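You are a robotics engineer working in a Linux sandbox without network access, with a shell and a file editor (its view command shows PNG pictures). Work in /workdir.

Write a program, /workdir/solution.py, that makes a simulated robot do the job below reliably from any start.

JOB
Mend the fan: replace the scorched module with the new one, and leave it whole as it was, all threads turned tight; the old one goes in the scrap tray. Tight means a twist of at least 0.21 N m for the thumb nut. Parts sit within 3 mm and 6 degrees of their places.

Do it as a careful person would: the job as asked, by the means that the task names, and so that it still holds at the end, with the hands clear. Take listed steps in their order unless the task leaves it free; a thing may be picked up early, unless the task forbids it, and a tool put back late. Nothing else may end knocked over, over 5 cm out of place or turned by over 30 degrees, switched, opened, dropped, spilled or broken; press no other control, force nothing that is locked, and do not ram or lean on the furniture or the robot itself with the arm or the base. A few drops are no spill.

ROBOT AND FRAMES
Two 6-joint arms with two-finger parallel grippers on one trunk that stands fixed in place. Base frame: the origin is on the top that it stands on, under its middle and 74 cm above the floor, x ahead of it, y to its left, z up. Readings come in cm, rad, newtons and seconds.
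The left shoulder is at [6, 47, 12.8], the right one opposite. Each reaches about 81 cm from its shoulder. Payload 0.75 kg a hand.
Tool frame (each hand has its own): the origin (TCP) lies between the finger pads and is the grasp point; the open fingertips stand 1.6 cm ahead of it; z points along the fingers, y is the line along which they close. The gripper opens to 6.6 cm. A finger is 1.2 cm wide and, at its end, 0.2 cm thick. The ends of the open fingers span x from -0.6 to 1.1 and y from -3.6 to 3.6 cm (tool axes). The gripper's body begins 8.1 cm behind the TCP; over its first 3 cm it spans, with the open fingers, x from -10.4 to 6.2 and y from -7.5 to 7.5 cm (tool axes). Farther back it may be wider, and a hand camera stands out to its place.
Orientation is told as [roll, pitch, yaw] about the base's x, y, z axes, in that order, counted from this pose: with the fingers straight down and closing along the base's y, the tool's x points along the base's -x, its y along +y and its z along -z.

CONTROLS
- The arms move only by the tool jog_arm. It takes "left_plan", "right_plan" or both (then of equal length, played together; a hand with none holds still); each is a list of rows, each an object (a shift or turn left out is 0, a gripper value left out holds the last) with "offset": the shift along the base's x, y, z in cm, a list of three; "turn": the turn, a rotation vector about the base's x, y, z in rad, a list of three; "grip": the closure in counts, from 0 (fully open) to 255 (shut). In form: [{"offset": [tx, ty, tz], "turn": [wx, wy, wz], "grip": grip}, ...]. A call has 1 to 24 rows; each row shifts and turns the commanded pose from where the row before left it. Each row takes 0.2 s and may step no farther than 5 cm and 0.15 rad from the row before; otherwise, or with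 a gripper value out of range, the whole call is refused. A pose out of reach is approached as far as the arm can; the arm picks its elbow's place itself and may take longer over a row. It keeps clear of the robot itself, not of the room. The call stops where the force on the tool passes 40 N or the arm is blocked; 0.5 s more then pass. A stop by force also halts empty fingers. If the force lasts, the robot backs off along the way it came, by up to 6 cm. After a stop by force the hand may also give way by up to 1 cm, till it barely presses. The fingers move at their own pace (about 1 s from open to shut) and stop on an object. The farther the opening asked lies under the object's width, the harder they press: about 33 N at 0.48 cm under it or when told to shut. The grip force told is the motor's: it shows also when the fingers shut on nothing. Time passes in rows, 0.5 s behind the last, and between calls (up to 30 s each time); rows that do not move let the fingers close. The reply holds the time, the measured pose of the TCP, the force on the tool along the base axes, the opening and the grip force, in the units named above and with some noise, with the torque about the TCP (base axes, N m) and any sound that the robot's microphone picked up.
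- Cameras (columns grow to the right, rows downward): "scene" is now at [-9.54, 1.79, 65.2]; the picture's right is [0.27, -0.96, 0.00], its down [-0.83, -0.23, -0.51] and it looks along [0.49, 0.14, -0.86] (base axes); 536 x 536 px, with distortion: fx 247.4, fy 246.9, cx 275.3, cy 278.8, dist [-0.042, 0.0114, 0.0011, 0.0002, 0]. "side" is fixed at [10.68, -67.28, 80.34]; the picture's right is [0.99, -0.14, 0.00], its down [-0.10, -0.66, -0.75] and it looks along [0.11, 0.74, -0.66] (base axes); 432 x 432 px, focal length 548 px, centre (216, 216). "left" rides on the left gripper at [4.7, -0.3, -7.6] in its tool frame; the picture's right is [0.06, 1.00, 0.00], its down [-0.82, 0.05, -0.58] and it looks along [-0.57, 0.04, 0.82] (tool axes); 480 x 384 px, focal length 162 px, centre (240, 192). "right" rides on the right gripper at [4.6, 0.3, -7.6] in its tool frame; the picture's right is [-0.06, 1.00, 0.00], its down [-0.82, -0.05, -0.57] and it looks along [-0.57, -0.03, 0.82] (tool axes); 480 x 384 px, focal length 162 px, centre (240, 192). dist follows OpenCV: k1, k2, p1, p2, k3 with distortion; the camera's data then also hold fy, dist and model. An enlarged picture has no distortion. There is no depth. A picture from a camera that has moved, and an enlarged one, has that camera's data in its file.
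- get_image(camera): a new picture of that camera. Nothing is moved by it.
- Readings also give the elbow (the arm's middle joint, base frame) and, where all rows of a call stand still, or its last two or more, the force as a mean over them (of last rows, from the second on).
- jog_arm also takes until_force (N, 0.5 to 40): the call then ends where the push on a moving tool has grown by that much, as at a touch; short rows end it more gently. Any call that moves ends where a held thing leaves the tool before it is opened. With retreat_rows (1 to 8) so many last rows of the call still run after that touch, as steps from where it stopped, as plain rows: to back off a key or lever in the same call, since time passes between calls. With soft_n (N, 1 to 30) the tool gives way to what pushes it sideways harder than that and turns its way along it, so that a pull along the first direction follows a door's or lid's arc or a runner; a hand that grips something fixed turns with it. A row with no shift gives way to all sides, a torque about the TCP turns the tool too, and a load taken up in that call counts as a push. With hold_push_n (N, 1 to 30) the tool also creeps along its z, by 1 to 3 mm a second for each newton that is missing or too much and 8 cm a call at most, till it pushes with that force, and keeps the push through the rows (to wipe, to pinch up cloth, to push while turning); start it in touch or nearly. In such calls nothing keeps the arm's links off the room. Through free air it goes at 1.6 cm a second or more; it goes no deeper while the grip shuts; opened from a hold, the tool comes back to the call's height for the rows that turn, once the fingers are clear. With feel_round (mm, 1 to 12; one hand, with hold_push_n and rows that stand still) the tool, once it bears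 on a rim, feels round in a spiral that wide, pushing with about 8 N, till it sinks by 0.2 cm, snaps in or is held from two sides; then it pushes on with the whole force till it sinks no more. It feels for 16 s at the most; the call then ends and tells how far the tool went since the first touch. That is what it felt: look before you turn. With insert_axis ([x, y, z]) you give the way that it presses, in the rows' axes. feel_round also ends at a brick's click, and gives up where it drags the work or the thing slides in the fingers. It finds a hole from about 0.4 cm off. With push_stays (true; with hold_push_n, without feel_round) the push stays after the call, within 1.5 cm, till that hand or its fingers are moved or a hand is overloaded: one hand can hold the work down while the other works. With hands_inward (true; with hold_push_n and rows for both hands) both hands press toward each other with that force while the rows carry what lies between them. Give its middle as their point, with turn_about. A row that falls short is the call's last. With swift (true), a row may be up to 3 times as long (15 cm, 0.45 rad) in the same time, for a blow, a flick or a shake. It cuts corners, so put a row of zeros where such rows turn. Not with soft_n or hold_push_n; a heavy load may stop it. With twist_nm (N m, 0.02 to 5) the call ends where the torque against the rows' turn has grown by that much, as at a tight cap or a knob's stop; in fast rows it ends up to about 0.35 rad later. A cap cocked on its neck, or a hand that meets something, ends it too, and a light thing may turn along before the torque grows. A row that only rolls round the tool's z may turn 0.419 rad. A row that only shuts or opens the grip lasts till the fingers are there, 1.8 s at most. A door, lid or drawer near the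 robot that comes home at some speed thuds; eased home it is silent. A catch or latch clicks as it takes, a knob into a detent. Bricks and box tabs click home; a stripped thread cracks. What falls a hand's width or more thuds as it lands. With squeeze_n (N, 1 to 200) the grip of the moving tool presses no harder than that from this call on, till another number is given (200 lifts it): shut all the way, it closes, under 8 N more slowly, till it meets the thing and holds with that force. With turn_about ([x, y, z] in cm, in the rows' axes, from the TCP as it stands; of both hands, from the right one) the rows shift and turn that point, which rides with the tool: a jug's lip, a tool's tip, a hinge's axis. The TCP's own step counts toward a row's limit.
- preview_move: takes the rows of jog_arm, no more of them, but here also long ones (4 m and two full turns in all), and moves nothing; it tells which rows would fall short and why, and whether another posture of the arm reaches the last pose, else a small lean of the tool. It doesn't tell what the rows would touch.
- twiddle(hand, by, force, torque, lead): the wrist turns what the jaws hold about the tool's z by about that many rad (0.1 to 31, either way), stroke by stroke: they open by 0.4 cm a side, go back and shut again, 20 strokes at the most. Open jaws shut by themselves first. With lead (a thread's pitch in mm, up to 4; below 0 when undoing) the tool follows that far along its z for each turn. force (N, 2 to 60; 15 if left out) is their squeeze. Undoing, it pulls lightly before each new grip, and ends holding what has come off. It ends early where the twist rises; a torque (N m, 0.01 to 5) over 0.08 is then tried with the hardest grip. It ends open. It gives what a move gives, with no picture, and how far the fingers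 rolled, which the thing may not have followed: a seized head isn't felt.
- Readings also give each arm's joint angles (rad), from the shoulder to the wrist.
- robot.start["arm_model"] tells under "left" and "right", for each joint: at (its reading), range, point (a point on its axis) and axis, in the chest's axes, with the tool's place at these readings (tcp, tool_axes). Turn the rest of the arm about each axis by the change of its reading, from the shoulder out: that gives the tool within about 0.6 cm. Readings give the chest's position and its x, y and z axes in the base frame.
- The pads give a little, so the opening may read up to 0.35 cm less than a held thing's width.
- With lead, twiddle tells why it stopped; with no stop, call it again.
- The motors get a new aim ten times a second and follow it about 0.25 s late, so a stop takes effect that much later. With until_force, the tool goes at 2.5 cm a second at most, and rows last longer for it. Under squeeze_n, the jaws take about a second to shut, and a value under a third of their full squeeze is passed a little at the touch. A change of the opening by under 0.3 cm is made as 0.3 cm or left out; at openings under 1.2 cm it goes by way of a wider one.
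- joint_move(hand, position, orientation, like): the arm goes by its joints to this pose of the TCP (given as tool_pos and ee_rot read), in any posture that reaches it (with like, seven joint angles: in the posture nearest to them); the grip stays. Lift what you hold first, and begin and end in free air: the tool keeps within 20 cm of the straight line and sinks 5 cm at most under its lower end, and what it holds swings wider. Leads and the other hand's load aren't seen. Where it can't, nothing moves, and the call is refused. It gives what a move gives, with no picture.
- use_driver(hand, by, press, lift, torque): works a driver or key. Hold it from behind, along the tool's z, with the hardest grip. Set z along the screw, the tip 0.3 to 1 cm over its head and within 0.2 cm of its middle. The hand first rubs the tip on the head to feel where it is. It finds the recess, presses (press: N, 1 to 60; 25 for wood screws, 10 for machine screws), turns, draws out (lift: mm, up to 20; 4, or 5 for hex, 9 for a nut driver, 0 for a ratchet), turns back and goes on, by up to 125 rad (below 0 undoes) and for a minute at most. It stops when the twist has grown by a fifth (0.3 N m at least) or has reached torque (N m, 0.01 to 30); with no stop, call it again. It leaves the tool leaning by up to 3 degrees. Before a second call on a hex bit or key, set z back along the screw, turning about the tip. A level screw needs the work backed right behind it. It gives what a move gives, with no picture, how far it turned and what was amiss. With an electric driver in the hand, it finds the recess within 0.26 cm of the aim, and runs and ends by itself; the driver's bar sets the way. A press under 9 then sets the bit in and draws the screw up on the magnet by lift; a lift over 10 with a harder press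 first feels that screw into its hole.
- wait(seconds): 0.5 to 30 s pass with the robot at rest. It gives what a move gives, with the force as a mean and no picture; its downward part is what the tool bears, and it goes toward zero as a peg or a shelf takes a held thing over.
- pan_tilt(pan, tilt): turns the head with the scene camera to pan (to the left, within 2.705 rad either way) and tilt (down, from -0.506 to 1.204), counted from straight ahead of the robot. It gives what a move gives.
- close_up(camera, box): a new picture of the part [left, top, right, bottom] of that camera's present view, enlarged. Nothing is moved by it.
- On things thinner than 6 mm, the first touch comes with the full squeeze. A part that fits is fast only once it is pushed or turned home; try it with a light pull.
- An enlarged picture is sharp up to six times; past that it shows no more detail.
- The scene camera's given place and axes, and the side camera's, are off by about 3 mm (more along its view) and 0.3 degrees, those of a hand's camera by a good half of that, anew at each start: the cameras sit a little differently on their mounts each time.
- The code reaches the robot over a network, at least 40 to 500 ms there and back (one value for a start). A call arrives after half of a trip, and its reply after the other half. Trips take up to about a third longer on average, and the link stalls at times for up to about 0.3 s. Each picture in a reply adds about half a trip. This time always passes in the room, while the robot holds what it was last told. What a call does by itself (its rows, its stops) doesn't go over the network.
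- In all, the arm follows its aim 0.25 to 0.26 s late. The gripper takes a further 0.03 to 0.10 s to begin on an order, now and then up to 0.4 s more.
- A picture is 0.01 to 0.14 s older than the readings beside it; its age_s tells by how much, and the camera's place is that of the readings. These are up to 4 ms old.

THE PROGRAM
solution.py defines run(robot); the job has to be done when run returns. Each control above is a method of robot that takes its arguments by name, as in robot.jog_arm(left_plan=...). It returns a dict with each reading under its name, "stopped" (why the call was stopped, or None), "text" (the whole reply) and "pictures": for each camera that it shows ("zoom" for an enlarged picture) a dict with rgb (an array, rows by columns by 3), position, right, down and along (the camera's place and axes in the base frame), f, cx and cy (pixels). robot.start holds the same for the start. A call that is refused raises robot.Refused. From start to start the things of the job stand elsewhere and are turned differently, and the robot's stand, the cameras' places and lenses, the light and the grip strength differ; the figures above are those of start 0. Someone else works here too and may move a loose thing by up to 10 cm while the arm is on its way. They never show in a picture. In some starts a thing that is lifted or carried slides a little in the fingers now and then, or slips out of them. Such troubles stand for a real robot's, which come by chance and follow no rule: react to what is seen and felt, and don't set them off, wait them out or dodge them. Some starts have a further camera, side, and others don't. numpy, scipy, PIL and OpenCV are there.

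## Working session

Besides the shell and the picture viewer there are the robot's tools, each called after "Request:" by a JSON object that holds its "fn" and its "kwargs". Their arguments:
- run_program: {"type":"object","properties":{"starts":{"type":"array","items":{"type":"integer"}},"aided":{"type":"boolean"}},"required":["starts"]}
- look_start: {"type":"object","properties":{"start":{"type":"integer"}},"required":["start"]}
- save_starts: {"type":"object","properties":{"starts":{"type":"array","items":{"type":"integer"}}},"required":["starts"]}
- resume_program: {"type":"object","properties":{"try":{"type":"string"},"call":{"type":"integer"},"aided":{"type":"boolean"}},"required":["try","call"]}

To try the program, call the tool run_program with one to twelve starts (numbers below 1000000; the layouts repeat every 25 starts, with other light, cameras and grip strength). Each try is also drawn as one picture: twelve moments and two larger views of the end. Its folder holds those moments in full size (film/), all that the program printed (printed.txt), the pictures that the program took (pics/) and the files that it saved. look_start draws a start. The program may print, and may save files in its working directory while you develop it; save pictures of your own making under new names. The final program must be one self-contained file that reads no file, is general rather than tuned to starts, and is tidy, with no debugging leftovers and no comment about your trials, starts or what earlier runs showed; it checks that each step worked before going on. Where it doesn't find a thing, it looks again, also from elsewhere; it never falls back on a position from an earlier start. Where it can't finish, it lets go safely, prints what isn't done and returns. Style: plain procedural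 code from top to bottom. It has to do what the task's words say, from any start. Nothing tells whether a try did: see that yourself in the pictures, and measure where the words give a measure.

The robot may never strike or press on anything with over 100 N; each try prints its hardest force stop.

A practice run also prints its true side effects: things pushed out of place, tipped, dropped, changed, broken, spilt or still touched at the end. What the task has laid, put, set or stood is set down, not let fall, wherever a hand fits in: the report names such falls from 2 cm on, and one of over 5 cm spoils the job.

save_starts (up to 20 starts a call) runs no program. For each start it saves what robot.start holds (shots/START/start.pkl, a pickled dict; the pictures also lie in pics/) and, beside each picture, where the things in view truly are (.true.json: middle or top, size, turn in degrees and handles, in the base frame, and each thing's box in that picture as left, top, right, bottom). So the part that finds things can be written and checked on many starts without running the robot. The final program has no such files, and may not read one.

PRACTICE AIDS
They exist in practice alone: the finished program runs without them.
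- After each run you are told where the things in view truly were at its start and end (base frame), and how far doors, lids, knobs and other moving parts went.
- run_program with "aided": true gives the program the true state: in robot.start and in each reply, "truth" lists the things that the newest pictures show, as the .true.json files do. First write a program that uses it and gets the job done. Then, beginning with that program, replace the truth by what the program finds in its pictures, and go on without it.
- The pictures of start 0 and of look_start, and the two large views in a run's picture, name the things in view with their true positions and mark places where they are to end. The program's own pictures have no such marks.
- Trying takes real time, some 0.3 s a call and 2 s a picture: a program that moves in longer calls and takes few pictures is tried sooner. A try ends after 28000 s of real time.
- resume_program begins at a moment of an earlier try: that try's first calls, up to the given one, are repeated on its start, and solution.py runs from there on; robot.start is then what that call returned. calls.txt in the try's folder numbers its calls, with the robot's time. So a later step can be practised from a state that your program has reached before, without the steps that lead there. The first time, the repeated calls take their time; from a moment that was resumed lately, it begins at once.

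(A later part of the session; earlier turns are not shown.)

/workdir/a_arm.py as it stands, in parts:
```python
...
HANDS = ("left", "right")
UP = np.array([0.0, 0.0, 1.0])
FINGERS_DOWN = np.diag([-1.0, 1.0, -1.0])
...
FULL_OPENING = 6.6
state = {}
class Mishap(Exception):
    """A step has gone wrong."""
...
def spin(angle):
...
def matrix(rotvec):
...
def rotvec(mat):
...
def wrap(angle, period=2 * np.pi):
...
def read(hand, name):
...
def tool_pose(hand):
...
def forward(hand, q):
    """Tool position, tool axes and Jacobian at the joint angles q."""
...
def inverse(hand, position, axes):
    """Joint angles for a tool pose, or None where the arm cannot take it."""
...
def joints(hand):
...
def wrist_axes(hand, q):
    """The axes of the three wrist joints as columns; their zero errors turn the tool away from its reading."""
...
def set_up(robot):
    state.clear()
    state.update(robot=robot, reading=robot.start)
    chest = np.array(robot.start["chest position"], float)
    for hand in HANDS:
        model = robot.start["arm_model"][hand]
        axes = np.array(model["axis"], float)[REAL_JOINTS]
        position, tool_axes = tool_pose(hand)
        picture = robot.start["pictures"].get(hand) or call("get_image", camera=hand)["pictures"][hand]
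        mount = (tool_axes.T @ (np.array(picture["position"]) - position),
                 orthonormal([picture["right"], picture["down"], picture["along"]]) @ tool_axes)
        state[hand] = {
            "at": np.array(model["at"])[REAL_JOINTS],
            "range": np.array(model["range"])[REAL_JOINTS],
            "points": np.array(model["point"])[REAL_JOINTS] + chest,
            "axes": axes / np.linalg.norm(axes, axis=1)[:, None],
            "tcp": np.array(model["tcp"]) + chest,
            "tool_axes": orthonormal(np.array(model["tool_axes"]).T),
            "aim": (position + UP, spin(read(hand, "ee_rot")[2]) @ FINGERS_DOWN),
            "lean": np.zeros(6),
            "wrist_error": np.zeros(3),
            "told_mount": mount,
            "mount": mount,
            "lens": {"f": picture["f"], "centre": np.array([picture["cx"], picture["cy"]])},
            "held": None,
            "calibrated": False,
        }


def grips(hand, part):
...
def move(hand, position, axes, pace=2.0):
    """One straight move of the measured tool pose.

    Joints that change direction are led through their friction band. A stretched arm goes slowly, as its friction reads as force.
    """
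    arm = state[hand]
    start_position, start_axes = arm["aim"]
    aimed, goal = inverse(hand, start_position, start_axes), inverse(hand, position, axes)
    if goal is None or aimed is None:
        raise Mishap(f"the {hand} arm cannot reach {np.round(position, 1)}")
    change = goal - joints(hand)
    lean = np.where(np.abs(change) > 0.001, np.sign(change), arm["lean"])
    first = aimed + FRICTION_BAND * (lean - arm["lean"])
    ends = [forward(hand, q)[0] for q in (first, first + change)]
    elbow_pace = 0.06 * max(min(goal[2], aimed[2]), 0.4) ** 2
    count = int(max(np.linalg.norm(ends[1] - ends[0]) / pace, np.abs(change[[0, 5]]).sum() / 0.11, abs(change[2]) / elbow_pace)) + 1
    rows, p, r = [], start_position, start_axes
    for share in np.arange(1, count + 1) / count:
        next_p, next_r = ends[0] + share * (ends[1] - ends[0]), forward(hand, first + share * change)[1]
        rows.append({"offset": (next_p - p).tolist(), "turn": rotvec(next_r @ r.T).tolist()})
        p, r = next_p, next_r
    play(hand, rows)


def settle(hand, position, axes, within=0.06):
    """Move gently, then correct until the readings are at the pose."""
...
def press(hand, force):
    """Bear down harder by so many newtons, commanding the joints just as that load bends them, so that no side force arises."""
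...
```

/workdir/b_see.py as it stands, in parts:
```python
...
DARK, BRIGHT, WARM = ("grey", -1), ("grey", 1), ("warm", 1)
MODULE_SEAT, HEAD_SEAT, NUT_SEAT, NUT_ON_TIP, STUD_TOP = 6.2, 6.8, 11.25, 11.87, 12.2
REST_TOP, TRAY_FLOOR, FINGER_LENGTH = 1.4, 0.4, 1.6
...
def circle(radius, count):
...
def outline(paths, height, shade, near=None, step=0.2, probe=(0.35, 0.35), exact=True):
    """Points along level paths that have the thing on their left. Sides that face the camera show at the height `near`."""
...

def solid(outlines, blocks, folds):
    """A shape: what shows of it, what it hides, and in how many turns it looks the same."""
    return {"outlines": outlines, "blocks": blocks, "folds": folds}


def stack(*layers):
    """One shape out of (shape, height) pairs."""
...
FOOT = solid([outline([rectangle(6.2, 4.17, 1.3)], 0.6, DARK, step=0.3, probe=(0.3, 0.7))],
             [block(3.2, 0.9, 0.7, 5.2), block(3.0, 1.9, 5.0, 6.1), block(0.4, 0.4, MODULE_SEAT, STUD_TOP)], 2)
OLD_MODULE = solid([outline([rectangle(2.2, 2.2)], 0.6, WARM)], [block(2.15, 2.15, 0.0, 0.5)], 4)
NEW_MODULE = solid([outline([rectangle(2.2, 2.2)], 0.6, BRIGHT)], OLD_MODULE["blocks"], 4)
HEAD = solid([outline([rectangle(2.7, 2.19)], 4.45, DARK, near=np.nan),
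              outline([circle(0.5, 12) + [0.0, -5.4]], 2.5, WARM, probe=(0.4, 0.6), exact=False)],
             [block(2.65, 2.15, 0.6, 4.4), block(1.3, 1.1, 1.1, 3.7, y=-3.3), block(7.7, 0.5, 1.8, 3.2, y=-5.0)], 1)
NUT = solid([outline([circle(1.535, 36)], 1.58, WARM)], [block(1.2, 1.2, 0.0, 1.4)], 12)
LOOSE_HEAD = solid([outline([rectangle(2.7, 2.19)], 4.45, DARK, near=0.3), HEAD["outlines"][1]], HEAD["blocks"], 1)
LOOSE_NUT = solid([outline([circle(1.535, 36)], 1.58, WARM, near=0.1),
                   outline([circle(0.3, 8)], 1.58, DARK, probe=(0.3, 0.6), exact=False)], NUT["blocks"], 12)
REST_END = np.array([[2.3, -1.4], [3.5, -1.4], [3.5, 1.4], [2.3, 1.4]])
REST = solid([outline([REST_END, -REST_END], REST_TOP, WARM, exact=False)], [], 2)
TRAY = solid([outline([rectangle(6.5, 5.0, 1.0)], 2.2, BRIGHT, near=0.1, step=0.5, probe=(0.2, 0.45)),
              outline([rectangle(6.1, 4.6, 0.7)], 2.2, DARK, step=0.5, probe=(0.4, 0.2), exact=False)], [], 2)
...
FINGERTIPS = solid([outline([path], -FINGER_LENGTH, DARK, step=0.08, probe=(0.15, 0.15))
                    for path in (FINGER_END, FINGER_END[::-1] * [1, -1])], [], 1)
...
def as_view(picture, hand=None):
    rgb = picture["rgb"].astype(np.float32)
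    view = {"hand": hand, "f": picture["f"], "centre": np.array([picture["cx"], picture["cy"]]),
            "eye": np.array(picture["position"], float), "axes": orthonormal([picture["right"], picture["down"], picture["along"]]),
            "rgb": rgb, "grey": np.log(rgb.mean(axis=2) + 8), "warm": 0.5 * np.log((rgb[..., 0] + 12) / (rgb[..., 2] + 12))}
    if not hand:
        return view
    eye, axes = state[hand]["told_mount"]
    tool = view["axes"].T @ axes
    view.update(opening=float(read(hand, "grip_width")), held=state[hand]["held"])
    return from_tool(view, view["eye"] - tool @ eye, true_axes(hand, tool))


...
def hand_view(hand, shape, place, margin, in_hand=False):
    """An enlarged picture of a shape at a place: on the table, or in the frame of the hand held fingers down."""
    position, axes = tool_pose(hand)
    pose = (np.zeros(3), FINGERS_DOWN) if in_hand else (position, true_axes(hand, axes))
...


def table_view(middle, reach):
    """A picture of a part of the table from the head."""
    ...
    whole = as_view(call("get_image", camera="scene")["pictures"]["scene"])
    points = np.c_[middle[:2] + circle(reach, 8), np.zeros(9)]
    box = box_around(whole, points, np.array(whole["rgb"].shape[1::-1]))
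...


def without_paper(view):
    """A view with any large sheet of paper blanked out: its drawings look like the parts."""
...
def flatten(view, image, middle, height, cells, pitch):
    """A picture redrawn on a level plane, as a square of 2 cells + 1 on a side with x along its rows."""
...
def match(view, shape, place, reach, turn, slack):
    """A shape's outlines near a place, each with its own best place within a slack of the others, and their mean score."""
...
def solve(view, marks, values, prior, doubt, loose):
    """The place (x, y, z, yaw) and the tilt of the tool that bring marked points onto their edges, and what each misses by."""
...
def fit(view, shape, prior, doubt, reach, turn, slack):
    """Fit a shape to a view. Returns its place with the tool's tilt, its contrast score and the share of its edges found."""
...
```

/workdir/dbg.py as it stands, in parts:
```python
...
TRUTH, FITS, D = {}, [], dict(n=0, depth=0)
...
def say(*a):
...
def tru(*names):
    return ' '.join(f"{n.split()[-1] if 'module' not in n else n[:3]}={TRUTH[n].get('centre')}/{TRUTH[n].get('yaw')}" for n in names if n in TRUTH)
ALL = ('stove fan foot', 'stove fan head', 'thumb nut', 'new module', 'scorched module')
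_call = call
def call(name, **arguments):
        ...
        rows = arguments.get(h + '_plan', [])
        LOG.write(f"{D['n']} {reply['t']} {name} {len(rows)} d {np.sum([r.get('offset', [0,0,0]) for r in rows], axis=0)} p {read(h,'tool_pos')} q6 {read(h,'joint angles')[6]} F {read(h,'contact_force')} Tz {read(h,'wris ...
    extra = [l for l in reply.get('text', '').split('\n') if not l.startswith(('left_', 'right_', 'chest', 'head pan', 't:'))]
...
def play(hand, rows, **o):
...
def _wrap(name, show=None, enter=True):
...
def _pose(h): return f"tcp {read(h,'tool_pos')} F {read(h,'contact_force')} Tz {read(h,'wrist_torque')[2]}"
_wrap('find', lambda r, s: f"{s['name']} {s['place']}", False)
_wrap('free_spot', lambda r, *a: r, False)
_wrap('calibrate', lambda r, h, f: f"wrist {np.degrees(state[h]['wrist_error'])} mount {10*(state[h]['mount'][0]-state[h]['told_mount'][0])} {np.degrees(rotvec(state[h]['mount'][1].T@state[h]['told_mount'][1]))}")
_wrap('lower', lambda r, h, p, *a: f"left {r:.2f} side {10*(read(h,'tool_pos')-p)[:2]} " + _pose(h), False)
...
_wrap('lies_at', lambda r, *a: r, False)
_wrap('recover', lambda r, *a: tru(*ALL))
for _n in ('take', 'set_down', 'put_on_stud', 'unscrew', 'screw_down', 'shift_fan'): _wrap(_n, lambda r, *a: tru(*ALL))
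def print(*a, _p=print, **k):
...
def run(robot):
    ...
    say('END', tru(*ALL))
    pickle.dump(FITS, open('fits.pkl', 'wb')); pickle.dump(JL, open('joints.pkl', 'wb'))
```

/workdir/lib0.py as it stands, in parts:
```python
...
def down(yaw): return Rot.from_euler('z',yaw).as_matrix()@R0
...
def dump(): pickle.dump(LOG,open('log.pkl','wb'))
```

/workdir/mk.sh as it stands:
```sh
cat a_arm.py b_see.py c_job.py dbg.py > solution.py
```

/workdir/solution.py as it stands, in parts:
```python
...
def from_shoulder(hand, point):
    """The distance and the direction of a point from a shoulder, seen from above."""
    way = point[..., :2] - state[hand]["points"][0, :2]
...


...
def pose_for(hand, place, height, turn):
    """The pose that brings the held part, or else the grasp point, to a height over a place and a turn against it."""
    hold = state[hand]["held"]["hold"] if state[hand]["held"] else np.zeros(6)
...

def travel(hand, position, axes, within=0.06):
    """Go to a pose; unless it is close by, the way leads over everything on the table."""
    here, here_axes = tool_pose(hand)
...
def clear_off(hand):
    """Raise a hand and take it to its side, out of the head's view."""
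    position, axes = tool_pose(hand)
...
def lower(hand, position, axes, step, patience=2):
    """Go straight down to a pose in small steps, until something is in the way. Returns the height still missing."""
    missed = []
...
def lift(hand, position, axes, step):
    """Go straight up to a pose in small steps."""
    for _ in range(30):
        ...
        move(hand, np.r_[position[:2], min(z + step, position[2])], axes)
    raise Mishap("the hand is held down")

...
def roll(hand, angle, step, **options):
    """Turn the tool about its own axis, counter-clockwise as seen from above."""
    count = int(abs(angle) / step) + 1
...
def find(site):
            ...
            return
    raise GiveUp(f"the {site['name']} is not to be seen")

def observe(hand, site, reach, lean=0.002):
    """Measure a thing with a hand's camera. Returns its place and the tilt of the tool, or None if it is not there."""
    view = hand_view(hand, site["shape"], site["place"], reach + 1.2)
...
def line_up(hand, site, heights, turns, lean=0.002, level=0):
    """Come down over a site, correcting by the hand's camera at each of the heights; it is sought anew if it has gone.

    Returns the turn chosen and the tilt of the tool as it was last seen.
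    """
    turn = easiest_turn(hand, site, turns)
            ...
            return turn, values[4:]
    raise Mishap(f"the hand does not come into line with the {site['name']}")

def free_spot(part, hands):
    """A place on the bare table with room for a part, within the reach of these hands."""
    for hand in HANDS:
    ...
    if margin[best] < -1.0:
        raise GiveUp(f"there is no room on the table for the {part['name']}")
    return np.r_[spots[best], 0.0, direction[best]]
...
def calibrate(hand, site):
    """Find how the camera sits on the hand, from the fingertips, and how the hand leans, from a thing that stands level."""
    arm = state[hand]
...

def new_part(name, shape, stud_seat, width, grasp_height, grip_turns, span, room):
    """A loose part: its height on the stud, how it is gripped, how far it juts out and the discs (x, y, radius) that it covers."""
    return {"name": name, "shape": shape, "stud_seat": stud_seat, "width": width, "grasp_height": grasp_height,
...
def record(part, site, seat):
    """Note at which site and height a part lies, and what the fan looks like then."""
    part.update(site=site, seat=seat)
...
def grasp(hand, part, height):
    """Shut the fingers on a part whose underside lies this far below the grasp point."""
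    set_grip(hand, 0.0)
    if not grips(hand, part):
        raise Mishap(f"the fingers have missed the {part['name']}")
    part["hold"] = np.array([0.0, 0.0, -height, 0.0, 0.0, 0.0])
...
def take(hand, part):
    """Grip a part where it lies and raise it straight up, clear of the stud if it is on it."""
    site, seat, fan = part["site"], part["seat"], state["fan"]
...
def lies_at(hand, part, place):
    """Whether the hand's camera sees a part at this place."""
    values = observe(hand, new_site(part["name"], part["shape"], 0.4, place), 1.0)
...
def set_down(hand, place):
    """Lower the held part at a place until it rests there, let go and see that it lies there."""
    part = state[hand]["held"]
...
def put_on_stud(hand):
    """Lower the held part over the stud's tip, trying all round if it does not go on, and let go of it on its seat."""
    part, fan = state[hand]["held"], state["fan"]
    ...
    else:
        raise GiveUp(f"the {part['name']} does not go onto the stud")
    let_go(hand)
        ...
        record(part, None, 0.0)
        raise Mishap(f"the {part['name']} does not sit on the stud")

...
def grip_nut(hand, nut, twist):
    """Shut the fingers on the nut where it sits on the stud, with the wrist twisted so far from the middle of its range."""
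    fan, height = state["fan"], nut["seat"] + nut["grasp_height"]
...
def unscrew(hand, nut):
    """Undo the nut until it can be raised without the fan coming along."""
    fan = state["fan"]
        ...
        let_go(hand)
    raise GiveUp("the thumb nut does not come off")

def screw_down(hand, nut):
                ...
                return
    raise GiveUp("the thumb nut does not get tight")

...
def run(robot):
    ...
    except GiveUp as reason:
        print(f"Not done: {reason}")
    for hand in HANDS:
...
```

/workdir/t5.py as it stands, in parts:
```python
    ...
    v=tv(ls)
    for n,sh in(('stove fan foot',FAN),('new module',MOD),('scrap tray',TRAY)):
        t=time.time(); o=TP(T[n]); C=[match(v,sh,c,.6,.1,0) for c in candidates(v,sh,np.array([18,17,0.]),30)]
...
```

```bash
cd /workdir && cat > c_job.py <<'E'


# ---------------------------------------------------------------- moving about

TRAVEL_HEIGHT, REST_HEIGHT = 18.5, 31.0
ROLL_LIMIT = 2.9
EASY_REACH, LOW_REACH = 49.0, 55.0


def from_shoulder(hand, point):
    """The distance and the direction of a point from a shoulder, seen from above."""
    way = point[..., :2] - state[hand]["points"][0, :2]
    return np.linalg.norm(way, axis=-1), np.arctan2(way[..., 1], way[..., 0])


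def hand_for(place, preferred):
    """The preferred hand if it reaches a place, or else the nearer one."""
    return min(HANDS, key=lambda hand: (max(from_shoulder(hand, place)[0], LOW_REACH), hand != preferred))


def highest(hand, position, axes):
    """The position, lowered as far as needed for the arm to reach it with some ease, and the joint angles about there."""
    spare = spin(from_shoulder(hand, position)[1]) @ [0.5, 0.0, 0.8]
    for sink in np.arange(0.0, max(position[2] - 14.5, 0.1), 0.5):
        q = inverse(hand, position + spare - sink * UP, axes)
        if q is not None:
            return position - sink * UP, q
    raise Mishap(f"the {hand} arm cannot reach {np.round(position, 1)}")


def pose_for(hand, place, height, turn):
    """The pose that brings the held part, or else the grasp point, to a height over a place and a turn against it."""
    hold = state[hand]["held"]["hold"] if state[hand]["held"] else np.zeros(6)
    yaw = spin(place[3] + turn - hold[3])
    position = place[:3] + height * UP - yaw @ hold[:3]
    wanted = axes = yaw @ matrix([*hold[4:], 0.0]) @ FINGERS_DOWN
    for _ in range(3):
        axes = matrix(-wrist_axes(hand, highest(hand, position, axes)[1]) @ state[hand]["wrist_error"]) @ wanted
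    return position, axes


def travel(hand, position, axes, within=0.06):
    """Go to a pose; unless it is close by, the way leads over everything on the table."""
    here, here_axes = tool_pose(hand)
    if np.hypot(*(position - here)[:2]) > 1.2 or np.linalg.norm(rotvec(axes @ here_axes.T)) > 0.3:
        height = max(TRAVEL_HEIGHT, here[2], position[2])
        if height > here[2] + 0.5:
            move(hand, highest(hand, np.r_[here[:2], height], here_axes)[0], here_axes)
        move(hand, highest(hand, np.r_[position[:2], height], axes)[0], axes)
    settle(hand, highest(hand, position, axes)[0], axes, within)


def clear_off(hand):
    """Raise a hand and take it to its side, out of the head's view."""
    position, axes = tool_pose(hand)
    rest = np.r_[state[hand]["points"][0, :2] * [1.0, 0.92] + [24.0, 0.0], REST_HEIGHT]
    if np.linalg.norm(position - rest) < 9.0:
        return
    raised = np.r_[position[:2], max(position[2], REST_HEIGHT)]
    if inverse(hand, raised + 4 * UP, axes) is None:
        travel(hand, np.r_[position[:2], max(position[2], TRAVEL_HEIGHT)], axes, 1.0)
        raised, axes, _ = forward(hand, joints(hand) - [0.0, 0.22, 0.0, 0.0, 0.0, 0.0])
    move(hand, raised, axes)
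    move(hand, rest + max(raised[2] - REST_HEIGHT, 0.0) * UP, FINGERS_DOWN, 3.0)


def lower(hand, position, axes, step):
    """Go straight down to a pose in small steps, until something is in the way. Returns the height still missing."""
    missed = []
    for _ in range(60):
        z = read(hand, "tool_pos")[2]
        way = min(z - position[2], step)
        if way < 0.1 or len(missed) == 2:
            break
        move(hand, np.r_[position[:2], z - way], axes)
        short = read(hand, "tool_pos")[2] - z + way
        missed = missed + [short] if short / way > 0.6 else []
    if missed:
        lean = state[hand]["lean"]
        play(hand, [{"offset": [0.0, 0.0, sum(missed)]}])
        state[hand]["lean"] = lean
    return read(hand, "tool_pos")[2] - position[2]


def lift(hand, position, axes, step):
    """Go straight up to a pose in small steps."""
    for _ in range(30):
        z = read(hand, "tool_pos")[2]
        if z > position[2] - 0.1:
            return
        move(hand, np.r_[position[:2], min(z + step, position[2])], axes)
    raise Mishap("the hand is held down")


def set_grip(hand, opening):
    play(hand, [{"grip": int(255 * (1 - min(opening / FULL_OPENING, 1)))}])


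def roll(hand, angle, step, **options):
    """Turn the tool about its own axis, counter-clockwise as seen from above."""
    count = int(abs(angle) / step) + 1
    return play(hand, [{"turn": (state[hand]["aim"][1][:, 2] * -angle / count).tolist()}] * count, **options)


# ---------------------------------------------------------------- finding things

WIDE_AREAS = np.array([[18.0, 17.0, 0.0], [22.0, -15.0, 0.0], [35.0, 30.0, 0.0], [5.0, 30.0, 0.0]])
SMALL_AREAS = np.array([[26.0, 12.0, 0.0], [10.0, 18.0, 0.0], [28.0, 32.0, 0.0], [26.0, -12.0, 0.0], [10.0, -18.0, 0.0]])


def new_site(name, shape, look, score, place=None):
    """A thing on the table: its shape, its look from afar, the contrast score that it has to reach and its place (x, y, z, yaw)."""
    return {"name": name, "shape": shape, "look": look, "score": score, "place": place, "home": None}


def overhead_view(middle, reach):
    """A picture of a part of the table from a hand held high over it."""
    hand = hand_for(middle, state["worker"])
    distance, direction = from_shoulder(hand, middle)
    position = middle + spin(direction) @ [np.clip(distance, 20.0, 46.0) - distance, 0.0, 25.0]
    travel(hand, position, spin(direction) @ FINGERS_DOWN, 1.0)
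    return without_paper(hand_view(hand, NUT, np.r_[middle, 0.0], reach))


def guesses(site):
    """Places where a thing seems to be, in one view after another: around its last place, then all over the table."""
    shape, last = site["look"], site["place"]
    searches = [(table_view, middle, 30.0) for middle in WIDE_AREAS] + [(overhead_view, middle, 13.0) for middle in SMALL_AREAS]
    if last is not None:
        searches = [(viewer, np.r_[last[:2], 0.0], 13.0) for viewer in (table_view, overhead_view)] + searches
    for viewer, middle, reach in searches:
        for hand in HANDS:
            clear_off(hand)
        view = viewer(middle, reach + 4.0)
        found = [match(view, shape, place, 0.6, 0.1, 0.0) for place in candidates(view, shape, middle, reach)]
        for _, (place, *_), score in sorted(found, key=lambda each: -each[2]):
            if score > site["score"]:
                yield place if last is None else np.r_[place[:3], last[3] + wrap(place[3] - last[3], 2 * np.pi / shape["folds"])]
    site["place"] = last
    raise Mishap(f"the {site['name']} is not to be seen")


def observe(hand, site, reach, lean=0.002):
    """Measure a thing with a hand's camera. Returns its place and the tilt of the tool, or None if it is not there."""
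    view = hand_view(hand, site["shape"], site["place"], reach + 1.2)
    values, score, share = fit(view, site["shape"], np.r_[site["place"], 0.0, 0.0], np.array([5.0, 5.0, 0.5, 0.3, lean, lean]),
                               reach, 0.1 + 0.06 * reach, 0.4 + 7 * lean)
    return values if share > 0.48 and score + share > site["score"] + 0.55 else None


def check_hold(hand):
    """Measure where the held part lies in the hand; it may have slid down. Returns whether it has been made out."""
    part, found = state[hand]["held"], []
    view = hand_view(hand, part["shape"], part["hold"], 1.4, in_hand=True)
    for slide in (0.0, 0.6, 1.2, 1.8):
        found.append(fit(view, part["shape"], part["hold"] - [0.0, 0.0, slide, 0.0, 0.0, 0.0],
                         np.array([0.5, 0.1, 0.5, 0.03, 0.003, 0.05]), 0.8, 0.0, 0.13))
        if found[-1][2] > 0.8:
            break
    values, _, share = max(found, key=lambda each: each[2])
    if share > 0.6:
        part["hold"] = values
    return share > 0.6


def awkwardness(hand, site, turns):
    """For each turn over a site: how far it twists the wrist, and how near it brings the hand's bulky side to the stud or the post."""
    held = state[hand]["held"]
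    yaws = site["place"][3] + np.array(turns) - (held["hold"][3] if held else 0.0)
    twists = np.abs(wrap(yaws - from_shoulder(hand, site["place"])[1]))
    bulks = site["place"][:2] + 4.0 * np.c_[np.cos(yaws), np.sin(yaws)]
    tall = [np.zeros(2)] + ([] if site is state["fan"] else [state["fan"]["place"][:2]])
    return 100 * (twists > ROLL_LIMIT) + twists + sum(np.maximum(9.5 - np.linalg.norm(bulks - point, axis=1), 0.0) for point in tall)


def line_up(hand, site, heights, turns, lean=0.002, level=0, extra_cost=0.0):
    """Come down over a site, correcting by the hand's camera at each of the heights; it is sought anew if it has gone.

    Returns the turn chosen and the tilt of the tool as it was last seen.
    """
    search, turn = None, None
    for _ in range(20):
        if turn is None:
            turn = turns[np.argmin(awkwardness(hand, site, turns) + extra_cost)]
        travel(hand, *pose_for(hand, site["place"], heights[level], turn), 0.06 if level == len(heights) - 1 else 0.15)
        if state[hand]["held"] and not check_hold(hand):
            raise Mishap(f"the {state[hand]['held']['name']} lies askew in the fingers")
        values = observe(hand, site, 1.0 if level else 3.0, lean)
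        shift = np.inf if values is None else np.hypot(*(values[:2] - site["place"][:2]))
        if values is not None:
            site["place"] = values[:4]
            site["home"] = values[:4] if search or site["home"] is None else site["home"]
        elif level == 0:
            search = search or guesses(site)
            site["place"] = next(search)
        if shift > 0.7:
            level, turn = 0, None
        elif level < len(heights) - 1:
            level += 1
        else:
            return turn, values[4:]
    raise Mishap(f"the hand does not come into line with the {site['name']}")


def free_spot(part, hands):
    """A place on the bare table with room for a part, within the reach of these hands."""
    for hand in HANDS:
        clear_off(hand)
    fan, pitch, cells = state["fan"]["place"], 0.5, 80
    middle = np.r_[fan[:2] + np.mean([state[hand]["points"][0, :2] for hand in hands], axis=0), 0.0] / 2
    view = table_view(middle, cells * pitch)
    grey, warm = (flatten(view, view[channel], middle, 0.0, cells, pitch) for channel in ("grey", "warm"))
    bare = ((np.hypot(*np.gradient(grey)) + np.hypot(*np.gradient(warm)) < 0.06)
            & (np.abs(grey - np.nanmedian(grey)) < 0.6) & (np.abs(warm - np.nanmedian(warm)) < 0.1))
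    room, headroom = (distance_transform_edt(np.pad(mask, 1))[1:-1, 1:-1] * pitch for mask in (bare, np.isfinite(grey)))
    spots = middle[:2] + np.dstack(np.meshgrid(*[np.arange(-cells, cells + 1) * pitch] * 2))
    to_fan, direction = np.linalg.norm(spots - fan[:2], axis=2), from_shoulder(hands[0], spots)[1]
    margins = [headroom - 9, to_fan - 7 - part["span"], np.linalg.norm(spots, axis=2) - 7 - part["span"], spots[..., 0] + 5]
    for hand in hands:
        margins += [from_shoulder(hand, spots)[0] - 21, LOW_REACH - 2 - from_shoulder(hand, spots)[0]]
    rows, columns = np.indices(room.shape)
    for x, y, radius in part["room"]:
        shift = (x + 1j * y) * np.exp(1j * direction) / pitch
        margins.append(map_coordinates(room, [rows + shift.imag, columns + shift.real], order=1) - radius)
    margin = np.min(margins, axis=0)
    best = np.unravel_index(np.argmax(np.minimum(margin, 2.5) - 0.03 * to_fan), margin.shape)
    if margin[best] < -1.0:
        raise Mishap(f"there is no room on the table for the {part['name']}")
    return np.r_[spots[best], 0.0, direction[best]]


# ---------------------------------------------------------------- calibration

def calibrate(hand, site):
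    """Find how the camera sits on the hand, from the fingertips, and how the hand leans, from a thing that stands level."""
    arm = state[hand]
    height = max(line["points"][:, 2].max() for line in site["shape"]["outlines"]) / 2 + 10.5
    set_grip(hand, FULL_OPENING)
    for twist in () if arm["calibrated"] else (0.0, 0.7, -0.7, 1.4, -1.4, 2.1):
        turn = from_shoulder(hand, site["place"])[1] + twist - site["place"][3]
        travel(hand, *pose_for(hand, site["place"], 20.0, turn), 0.5)
        view = dict(hand_view(hand, FINGERTIPS, np.zeros(4), 0.9, in_hand=True), hand=None)
        values, _, share = fit(view, FINGERTIPS, np.zeros(6), np.array([0.3, 0.3, 0.3, 0.01, 1.0, 1.0]), 0.7, 0.0, 0.13)
        if share > 0.85:
            arm["mount"] = (arm["mount"][0] - FINGERS_DOWN @ values[:3], arm["mount"][1])
            break
    _, tilt = line_up(hand, site, [height + 3.0], [0.0, np.pi], lean=0.1)
    arm["wrist_error"] += np.linalg.solve(wrist_axes(hand, joints(hand)), [*tilt, 0.0])
    for _ in range(3):
        rolls, readings = [], []
        for quarter in (0.0, np.pi / 2, np.pi):
            turn, tilt = line_up(hand, site, [height], quarter + np.array([0.0, -0.5, 0.5]), lean=0.02)
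            rolls.append([1.0, np.exp(1j * (site["place"][3] + turn))])
            readings.append([complex(*site["place"][:2]), complex(*tilt)])
        (steady, turning), misfit = np.linalg.lstsq(rolls, readings, rcond=None)[:2]
        if misfit[0] < 0.15 ** 2 and misfit[1] < 0.012 ** 2 and abs(turning[0]) < 0.3:
            arm["wrist_error"] += np.linalg.solve(wrist_axes(hand, joints(hand)), [steady[1].real, steady[1].imag, 0.0])
            skew = FINGERS_DOWN @ matrix([turning[1].real, turning[1].imag, 0.0]) @ FINGERS_DOWN
            arm["mount"] = (skew @ arm["mount"][0] - FINGERS_DOWN @ [turning[0].real, turning[0].imag, 0.0], arm["mount"][1] @ skew.T)
            break
    arm["calibrated"] = True


# ---------------------------------------------------------------- handling parts

def new_part(name, shape, look, stud_seat, width, grasp_height, grip_turns, span, room):
    """A loose part: its height on the stud, how it is gripped, how far it juts out and the discs (x, y, radius) that it covers."""
    return {"name": name, "shape": shape, "look": look, "stud_seat": stud_seat, "width": width, "grasp_height": grasp_height,
            "grip_turns": np.array(grip_turns), "span": span, "room": room, "site": None, "seat": 0.0}


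def site_for(part, place):
    return new_site(part["name"], part["shape"], part["look"], 0.55, place)


def record(part, site, seat=0.0):
    """Note at which site and height a part lies, and what the fan looks like then."""
    fan = state["fan"]
    part.update(site=site, seat=seat)
    layers = sorted(((each["shape"], each["seat"]) for each in state["parts"] if each["site"] is fan), key=lambda layer: layer[1])
    fan["shape"] = fan["look"] = stack((FOOT, 0.0), *(layers[1:] or layers))


def grasp(hand, part, height):
    """Shut the fingers on a part whose underside lies this far below the grasp point."""
    set_grip(hand, 0.0)
    if not grips(hand, part):
        raise Mishap(f"the fingers have missed the {part['name']}")
    part["hold"] = np.array([0.0, 0.0, -height, 0.0, 0.0, 0.0])
    state[hand]["held"] = part


def let_go(hand):
    state[hand]["held"] = None
    set_grip(hand, read(hand, "grip_width") + 1.6)


def take(hand, part):
    """Grip a part where it lies and raise it straight up, clear of the stud if it is on it."""
    site, seat, fan = part["site"], part["seat"], state["fan"]
    folds, turns = part["shape"]["folds"], part["grip_turns"]
    set_grip(hand, part["width"] + 1.8)
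    height = max(seat + part["grasp_height"], FINGER_LENGTH + 0.4)
    turn, _ = line_up(hand, site, [max(height + 7.0, 15.0), height + 2.6, height], turns, 0.01,
                      extra_cost=awkwardness(hand, fan, turns) if folds == 1 else 0.0)
    position, axes = pose_for(hand, site["place"], height, turn)
    settle(hand, position, axes)
    if height > seat + part["grasp_height"]:
        lower(hand, position - 1.0 * UP, axes, 0.2)
        height = FINGER_LENGTH
    grasp(hand, part, height - seat)
    part["hold"][3] = wrap(-turn, 2 * np.pi / folds)
    record(part, None)
    lift(hand, position + (STUD_TOP - seat + 0.8 if site is fan else 1.5) * UP, axes, 0.5)


def lies_at(hand, part, place):
    """Whether the hand's camera sees a part at this place."""
    values = observe(hand, dict(site_for(part, place), score=0.4), 1.0)
    return values is not None and np.hypot(*(values[:2] - place[:2])) < 0.8 and abs(values[2] - place[2]) < 0.45


def set_down(hand, place):
    """Lower the held part at a place until it rests there, let go and see that it lies there."""
    part = state[hand]["held"]
    travel(hand, *pose_for(hand, place, 4.0, 0.0), 0.2)
    check_hold(hand)
    position, axes = pose_for(hand, place, 0.0, 0.0)
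    lower(hand, position + 1.0 * UP, axes, 0.6)
    if not 0.1 < lower(hand, position - 1.5 * UP, axes, 0.25) < 2.8:
        raise Mishap(f"the {part['name']} does not come to rest on the table")
    let_go(hand)
    place = np.r_[place[:2], read(hand, "tool_pos")[2] - max(-part["hold"][2], FINGER_LENGTH), place[3]]
    part["last"] = place
    lift(hand, position + 3.5 * UP, axes, 1.2)
    if not lies_at(hand, part, place):
        raise Mishap(f"the {part['name']} does not lie where it was put")
    record(part, site_for(part, place))


def put_on_stud(hand):
    """Lower the held part over the stud's tip, trying all round if it does not go on, and let go of it on its seat."""
    part, fan = state[hand]["held"], state["fan"]
    depth = STUD_TOP - part["stud_seat"]
    turns = [0.0] if part["shape"]["folds"] == 1 else part["grip_turns"]
    for count, aside in enumerate(np.vstack([np.zeros((2, 2)), circle(0.2, 6)[1:]])):
        turns = [line_up(hand, fan, STUD_TOP + np.array([2.0, 0.6]), turns, level=min(count, 1))[0]]
        tip, axes = pose_for(hand, fan["place"] + [*aside, 0.0, 0.0], STUD_TOP, turns[0])
        settle(hand, tip + 0.6 * UP, axes, 0.04)
        if lower(hand, tip - min(depth, 0.8) * UP, axes, 0.2) < min(depth, 0.8) / 2 + 0.05:
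            lower(hand, tip - (depth - 1.6) * UP, axes, 0.4)
            if 0.3 < lower(hand, tip - (depth + 0.8) * UP, axes, 0.2) < 1.25:
                break
        lift(hand, tip + 0.6 * UP, axes, 0.4)
    else:
        raise Mishap(f"the {part['name']} does not go onto the stud")
    let_go(hand)
    part["last"] = fan["place"]
    lift(hand, read(hand, "tool_pos") + 2.6 * UP, axes, 0.9)
    if not lies_at(hand, part, fan["place"] + [0.0, 0.0, part["stud_seat"], 0.0]):
        raise Mishap(f"the {part['name']} does not sit on the stud")
    record(part, fan, part["stud_seat"])


def free_hands():
    """Put down what the hands still hold, open them and raise them."""
    for hand in HANDS:
        part, (position, axes) = state[hand]["held"], tool_pose(hand)
        carrying = part and grips(hand, part)
        if carrying and part["site"]:
            lower(hand, position - 1.5 * UP, axes, 0.25)
        if part:
            part["last"] = np.r_[position[:2], 0.0, read(hand, "ee_rot")[2] + part["hold"][3]]
        if not carrying or part["site"]:
            let_go(hand)
        if position[2] < TRAVEL_HEIGHT:
            lift(hand, highest(hand, np.r_[position[:2], TRAVEL_HEIGHT], axes)[0], axes, 0.8)
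        if state[hand]["held"]:
            set_down(hand, free_spot(part, [hand]))


def locate(part):
    """Find a part that has left the hand: it has dropped onto the stud, or lies on the table."""
    fan, hand = state["fan"], state["worker"]
    if np.hypot(*(part["last"] - fan["place"])[:2]) < 2.0:
        travel(hand, *pose_for(hand, fan["place"], TRAVEL_HEIGHT, from_shoulder(hand, fan["place"])[1] - fan["place"][3]), 0.3)
        if lies_at(hand, part, fan["place"] + [0.0, 0.0, part["stud_seat"], 0.0]):
            record(part, fan, part["stud_seat"])
            return
    site = site_for(part, part["last"])
    site["place"] = next(guesses(site))
    record(part, site)


# ---------------------------------------------------------------- the thumb nut

STROKE = 5.4
PITCH = 0.1
TIGHT_READING = 0.34


def grip_nut(hand, nut, twist):
    """Shut the fingers on the nut where it sits on the stud, with the wrist twisted so far from the middle of its range."""
    fan, height = state["fan"], nut["seat"] + nut["grasp_height"]
    position, axes = tool_pose(hand)
    near = np.linalg.norm(fan["place"][:3] + height * UP - position) < 1.2
    if near:
        lift(hand, np.r_[position[:2], fan["place"][2] + height], axes, 0.4)
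        roll(hand, twist - joints(hand)[5], 0.41)
    else:
        set_grip(hand, nut["width"] + 1.6)
    for _ in range(3):
        yaw = fan["place"][3]
        turn = from_shoulder(hand, fan["place"])[1] + twist - yaw
        line_up(hand, fan, [height + 3.0, height], [turn], 0.01, int(near))
        if abs(fan["place"][3] - yaw) < 0.15:
            break
    settle(hand, *pose_for(hand, fan["place"], height, turn), 0.04)
    grasp(hand, nut, nut["grasp_height"])


def bear_down(hand, force):
    """Press the fan onto the table by its nut, so that it does not turn along. Returns the push that has been added."""
    added = 0.0
    for _ in range(4):
        missing = min(force - read(hand, "contact_force")[2], 10.0, force + 10.0 - added)
        if missing > 1.5:
            press(hand, missing)
            added += missing
    return added


def turn_nut(hand, nut, angle, step, force, **options):
    """Give the gripped nut one stroke. Returns whether the twist has ended it."""
    start, added = joints(hand)[5], bear_down(hand, force)
    stopped = roll(hand, angle, step, **options)
    if not stopped:
        press(hand, -added)
    record(nut, nut["site"], np.clip(nut["seat"] + PITCH * (joints(hand)[5] - start) / (2 * np.pi), NUT_SEAT, NUT_ON_TIP))
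    return stopped


def unscrew(hand, nut):
    """Undo the nut until it can be raised without the fan coming along."""
    fan = state["fan"]
    for _ in range(16):
        grip_nut(hand, nut, -STROKE / 2)
        step, force = (0.1, 15.0) if nut["seat"] == NUT_SEAT else (0.3, 10.0)
        turn_nut(hand, nut, STROKE, step, force)
        if nut["seat"] == NUT_ON_TIP:
            position, axes = tool_pose(hand)
            record(nut, None)
            lift(hand, position + 1.2 * UP, axes, 0.4)
            values = observe(hand, fan, 1.0)
            if values is not None and values[2] < fan["place"][2] + 0.5:
                return
            record(nut, fan, NUT_ON_TIP)
            lower(hand, position - 0.5 * UP, axes, 0.3)
        let_go(hand)
    raise Mishap("the thumb nut does not come off")


def tighten(hand, nut):
    """Turn the nut in small steps, reading the twist after each. Returns whether it has got tight."""
    grip_nut(hand, nut, 0.3)
    added, tight = bear_down(hand, 15.0), False
    for _ in range(14):
        roll(hand, -0.035, 0.02)
        tight = read(hand, "wrist_torque")[2] > TIGHT_READING
        if tight:
            break
    roll(hand, 0.02, 0.02)
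    press(hand, -added)
    let_go(hand)
    return tight


def screw_down(nut):
    """Run the nut down until it bears, then tighten it."""
    hand = state["worker"]
    for _ in range(16):
        grip_nut(hand, nut, STROKE / 2)
        bears = turn_nut(hand, nut, -STROKE, 0.11, 12.0, twist_nm=0.1)
        let_go(hand)
        if bears and tighten(hand, nut):
            return
    raise Mishap("the thumb nut does not get tight")


def shift_fan(nut, offset):
    """Carry the whole fan by its tight nut, just off the table, to an offset from the place where it was found."""
    fan, hand = state["fan"], state["worker"]
    change = fan["home"] + offset - fan["place"]
    if np.hypot(*change[:2]) < 2.0 and abs(change[3]) < 0.2:
        return
    grip_nut(hand, nut, 0.0)
    position, axes = tool_pose(hand)
    turn = read(hand, "ee_rot")[2] - fan["place"][3]
    lift(hand, position + 0.8 * UP, axes, 0.4)
    fan["place"] = fan["home"] + offset
    position, axes = pose_for(hand, fan["place"], nut["seat"], turn)
    settle(hand, position + 0.8 * UP, axes, 0.2)
    lower(hand, position - 1.0 * UP, axes, 0.25)
    let_go(hand)


# ---------------------------------------------------------------- the job

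def survey(nut, rest):
    """Find the things, choose the hand that is to work on the fan, and draw the fan nearer if that hand hardly reaches it."""
    fan = state["fan"]
    for site in (fan, rest, state["tray"]):
        if site["place"] is None:
            site["place"] = next(guesses(site))
    hand = state["worker"] = min(HANDS, key=lambda each: from_shoulder(each, fan["place"])[0])
    calibrate(hand, fan)
    distance, direction = from_shoulder(hand, fan["home"])
    if distance > EASY_REACH + 2.0:
        shift_fan(nut, np.r_[spin(direction)[:, 0] * max(EASY_REACH - distance, -4.0), 0.0])
        calibrate(hand, fan)


def has_arrived(part, goal):
    if goal is state["tray"] and part["site"] is not state["fan"]:
        return (np.abs((part["site"]["place"] - goal["place"])[:3] @ spin(goal["place"][3]))[:2] < [5.0, 3.5]).all()
    return part["site"] is not state["fan"] if goal is None else part["site"] is goal


def bring(part, goal):
    """Bring a part onto the fan's stud, into the tray or, with no goal, onto the table; one hand may pass it to the other there."""
    fan, worker = state["fan"], state["worker"]
    receiver = hand_for(goal["place"], worker) if goal is state["tray"] else worker
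    for _ in range(3):
        if has_arrived(part, goal):
            return
        hand = worker if part["site"] is fan else hand_for(part["site"]["place"], receiver)
        spot = free_spot(part, [receiver, hand]) if goal is None or hand != receiver else None
        clear_off(HANDS[hand == "left"])
        if not state[hand]["calibrated"]:
            calibrate(hand, part["site"])
        if part["site"] is fan and part["shape"] is NUT:
            unscrew(hand, part)
        else:
            take(hand, part)
        if spot is not None:
            set_down(hand, spot)
        elif goal is fan:
            put_on_stud(hand)
        else:
            turn, _ = line_up(hand, goal, [12.0], [np.pi / 2, -np.pi / 2])
            set_down(hand, goal["place"] + [0.0, 0.0, TRAY_FLOOR + 0.3, turn])
    raise Mishap(f"the {part['name']} has not come to its place")


def inspect(nut):
    """Look the whole fan over from above."""
    fan, hand = state["fan"], state["worker"]
    line_up(hand, fan, [TRAVEL_HEIGHT], [0.0, np.pi], 0.01)
    if not lies_at(hand, nut, fan["place"] + [0.0, 0.0, NUT_SEAT, 0.0]):
        raise Mishap("the thumb nut does not sit down on the head")


def recover():
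    free_hands()
    for part in state["parts"]:
        if part["site"] is None:
            locate(part)


def persist(remedy, step, *arguments):
    """Do a step, starting it again after the remedy if something goes wrong. Returns whether it has been done."""
    for attempt in range(6):
        try:
            if attempt:
                remedy()
            step(*arguments)
            return True
        except (Mishap, ValueError) as reason:
            print(f"Trouble: {reason}")
    return False


def run(robot):
    set_up(robot)
    disc, blades = [(0.0, 0.0, 4.5)], [(x, -5.0, 2.8) for x in (-6.5, -3.0, 0.0, 3.0, 6.5)]
    nut = new_part("thumb nut", NUT, LOOSE_NUT, NUT_ON_TIP, 2.95, 2.1, np.arange(4) * np.pi / 2, 7.0, disc)
    head = new_part("fan head", HEAD, LOOSE_HEAD, HEAD_SEAT, 5.35, 4.0, [np.pi / 2, -np.pi / 2], 9.0, [(0.0, 0.0, 5.5)] + blades)
    old = new_part("scorched module", OLD_MODULE, OLD_MODULE, MODULE_SEAT, 4.35, 1.25, [0.0, np.pi], 6.0, disc)
    new = new_part("new module", NEW_MODULE, NEW_MODULE, MODULE_SEAT, 4.35, 1.25, [0.0, np.pi], 6.0, disc)
    fan = new_site("fan", FOOT, FOOT, 0.62)
    rest = new_site("new module", MODULE_ON_REST, MODULE_ON_REST, 0.65)
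    tray = new_site("scrap tray", TRAY, TRAY, 0.37)
    state.update(fan=fan, tray=tray, parts=[nut, head, old, new], worker=HANDS[0])
    for part, site, seat in ((old, fan, MODULE_SEAT), (head, fan, HEAD_SEAT), (nut, fan, NUT_SEAT), (new, rest, REST_TOP)):
        record(part, site, seat)
    steps = [("find the things", survey, nut, rest),
             ("take the thumb nut off", bring, nut, None),
             ("take the head off", bring, head, None),
             ("put the scorched module in the tray", bring, old, tray),
             ("put the new module on", bring, new, fan),
             ("put the head back", bring, head, fan),
             ("put the thumb nut back", bring, nut, fan),
             ("tighten the thumb nut", screw_down, nut),
             ("stand the fan in its place", shift_fan, nut, np.zeros(4)),
             ("check the mended fan", inspect, nut)]
    while steps and persist(recover, *steps[0][1:]):
        steps.pop(0)
    if steps:
        print("Not done: " + "; ".join(step[0] for step in steps))
    persist(free_hands, free_hands)
    for hand in HANDS:
        persist(free_hands, clear_off, hand)
E
python - <<'E'
b=open('/workdir/b_see.py').read()
b=b.replace('''REST = solid([outline([REST_END, -REST_END], REST_TOP, WARM, exact=False)], [], 2)
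''','''MODULE_ON_REST = stack((NEW_MODULE, REST_TOP), (solid([outline([REST_END, -REST_END], REST_TOP, WARM, exact=False)], [], 2), 0.0))
''')
b=b.replace('''points = np.c_[middle[:2] + circle(reach, 8), np.zeros(9)]''','''points = np.c_[middle[:2] + circle(max(reach, 28.0), 8), np.zeros(9)]''')
open('/workdir/b_see.py','w').write(b)
d=open('/workdir/dbg.py').read()
d=d.replace('''_wrap('find', lambda r, s: f"{s['name']} {s['place']}", False)\n''','''_guesses = guesses
def guesses(site):
    for p in _guesses(site):
        say('guess', site['name'], p, tru(*ALL) if site['place'] is not None else ''); yield p
_candidates = candidates
VIEWS = []
def candidates(view, shape, middle, reach):
    VIEWS.append(dict(n=D['n'], view={k: x for k, x in view.items() if k not in ('rgb', 'grey', 'warm', 'held')}, shape=shape, middle=middle, reach=reach, truth=dict(TRUTH), mount={h: state[h]['mount'] for h in HANDS}))
    say('search', view['hand'] or 'scene', middle[:2], reach)
    return _candidates(view, shape, middle, reach)
_roll = roll
def roll(hand, angle, step, **o):
    r = _roll(hand, angle, step, **o)
    if abs(angle) < 0.1: say(f"step {angle:.3f} q6 {joints(hand)[5]:.3f} Tz {read(hand,'wrist_torque')[2]} Fz {read(hand,'contact_force')[2]} z {read(hand,'tool_pos')[2]}", tru('stove fan foot', 'thumb nut'))
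    return r
_wrap('bear_down', lambda r, h, f: f"{r:.1f} " + _pose(h), False)
''')
d=d.replace("_wrap('recover', lambda r, *a: tru(*ALL))","_wrap('recover', lambda r, *a: tru(*ALL))\n_wrap('tighten', lambda r, *a: f\"{r} \" + tru('stove fan foot', 'thumb nut'))")
d=d.replace("pickle.dump(FITS,","pickle.dump(VIEWS, open('views.pkl', 'wb')); pickle.dump(FITS,")
open('/workdir/dbg.py','w').write(d)
E
cd /workdir && sh mk.sh && python -c "import solution" && cat runs/018_start16/calls.txt | sed -n 1,6p | cut -c1-150
```

```text
1 1.3 s pan_tilt
2 1.7 s get_image
3 2.3 s close_up
4 4.4 s pan_tilt
5 4.8 s get_image
6 5.4 s close_up
```

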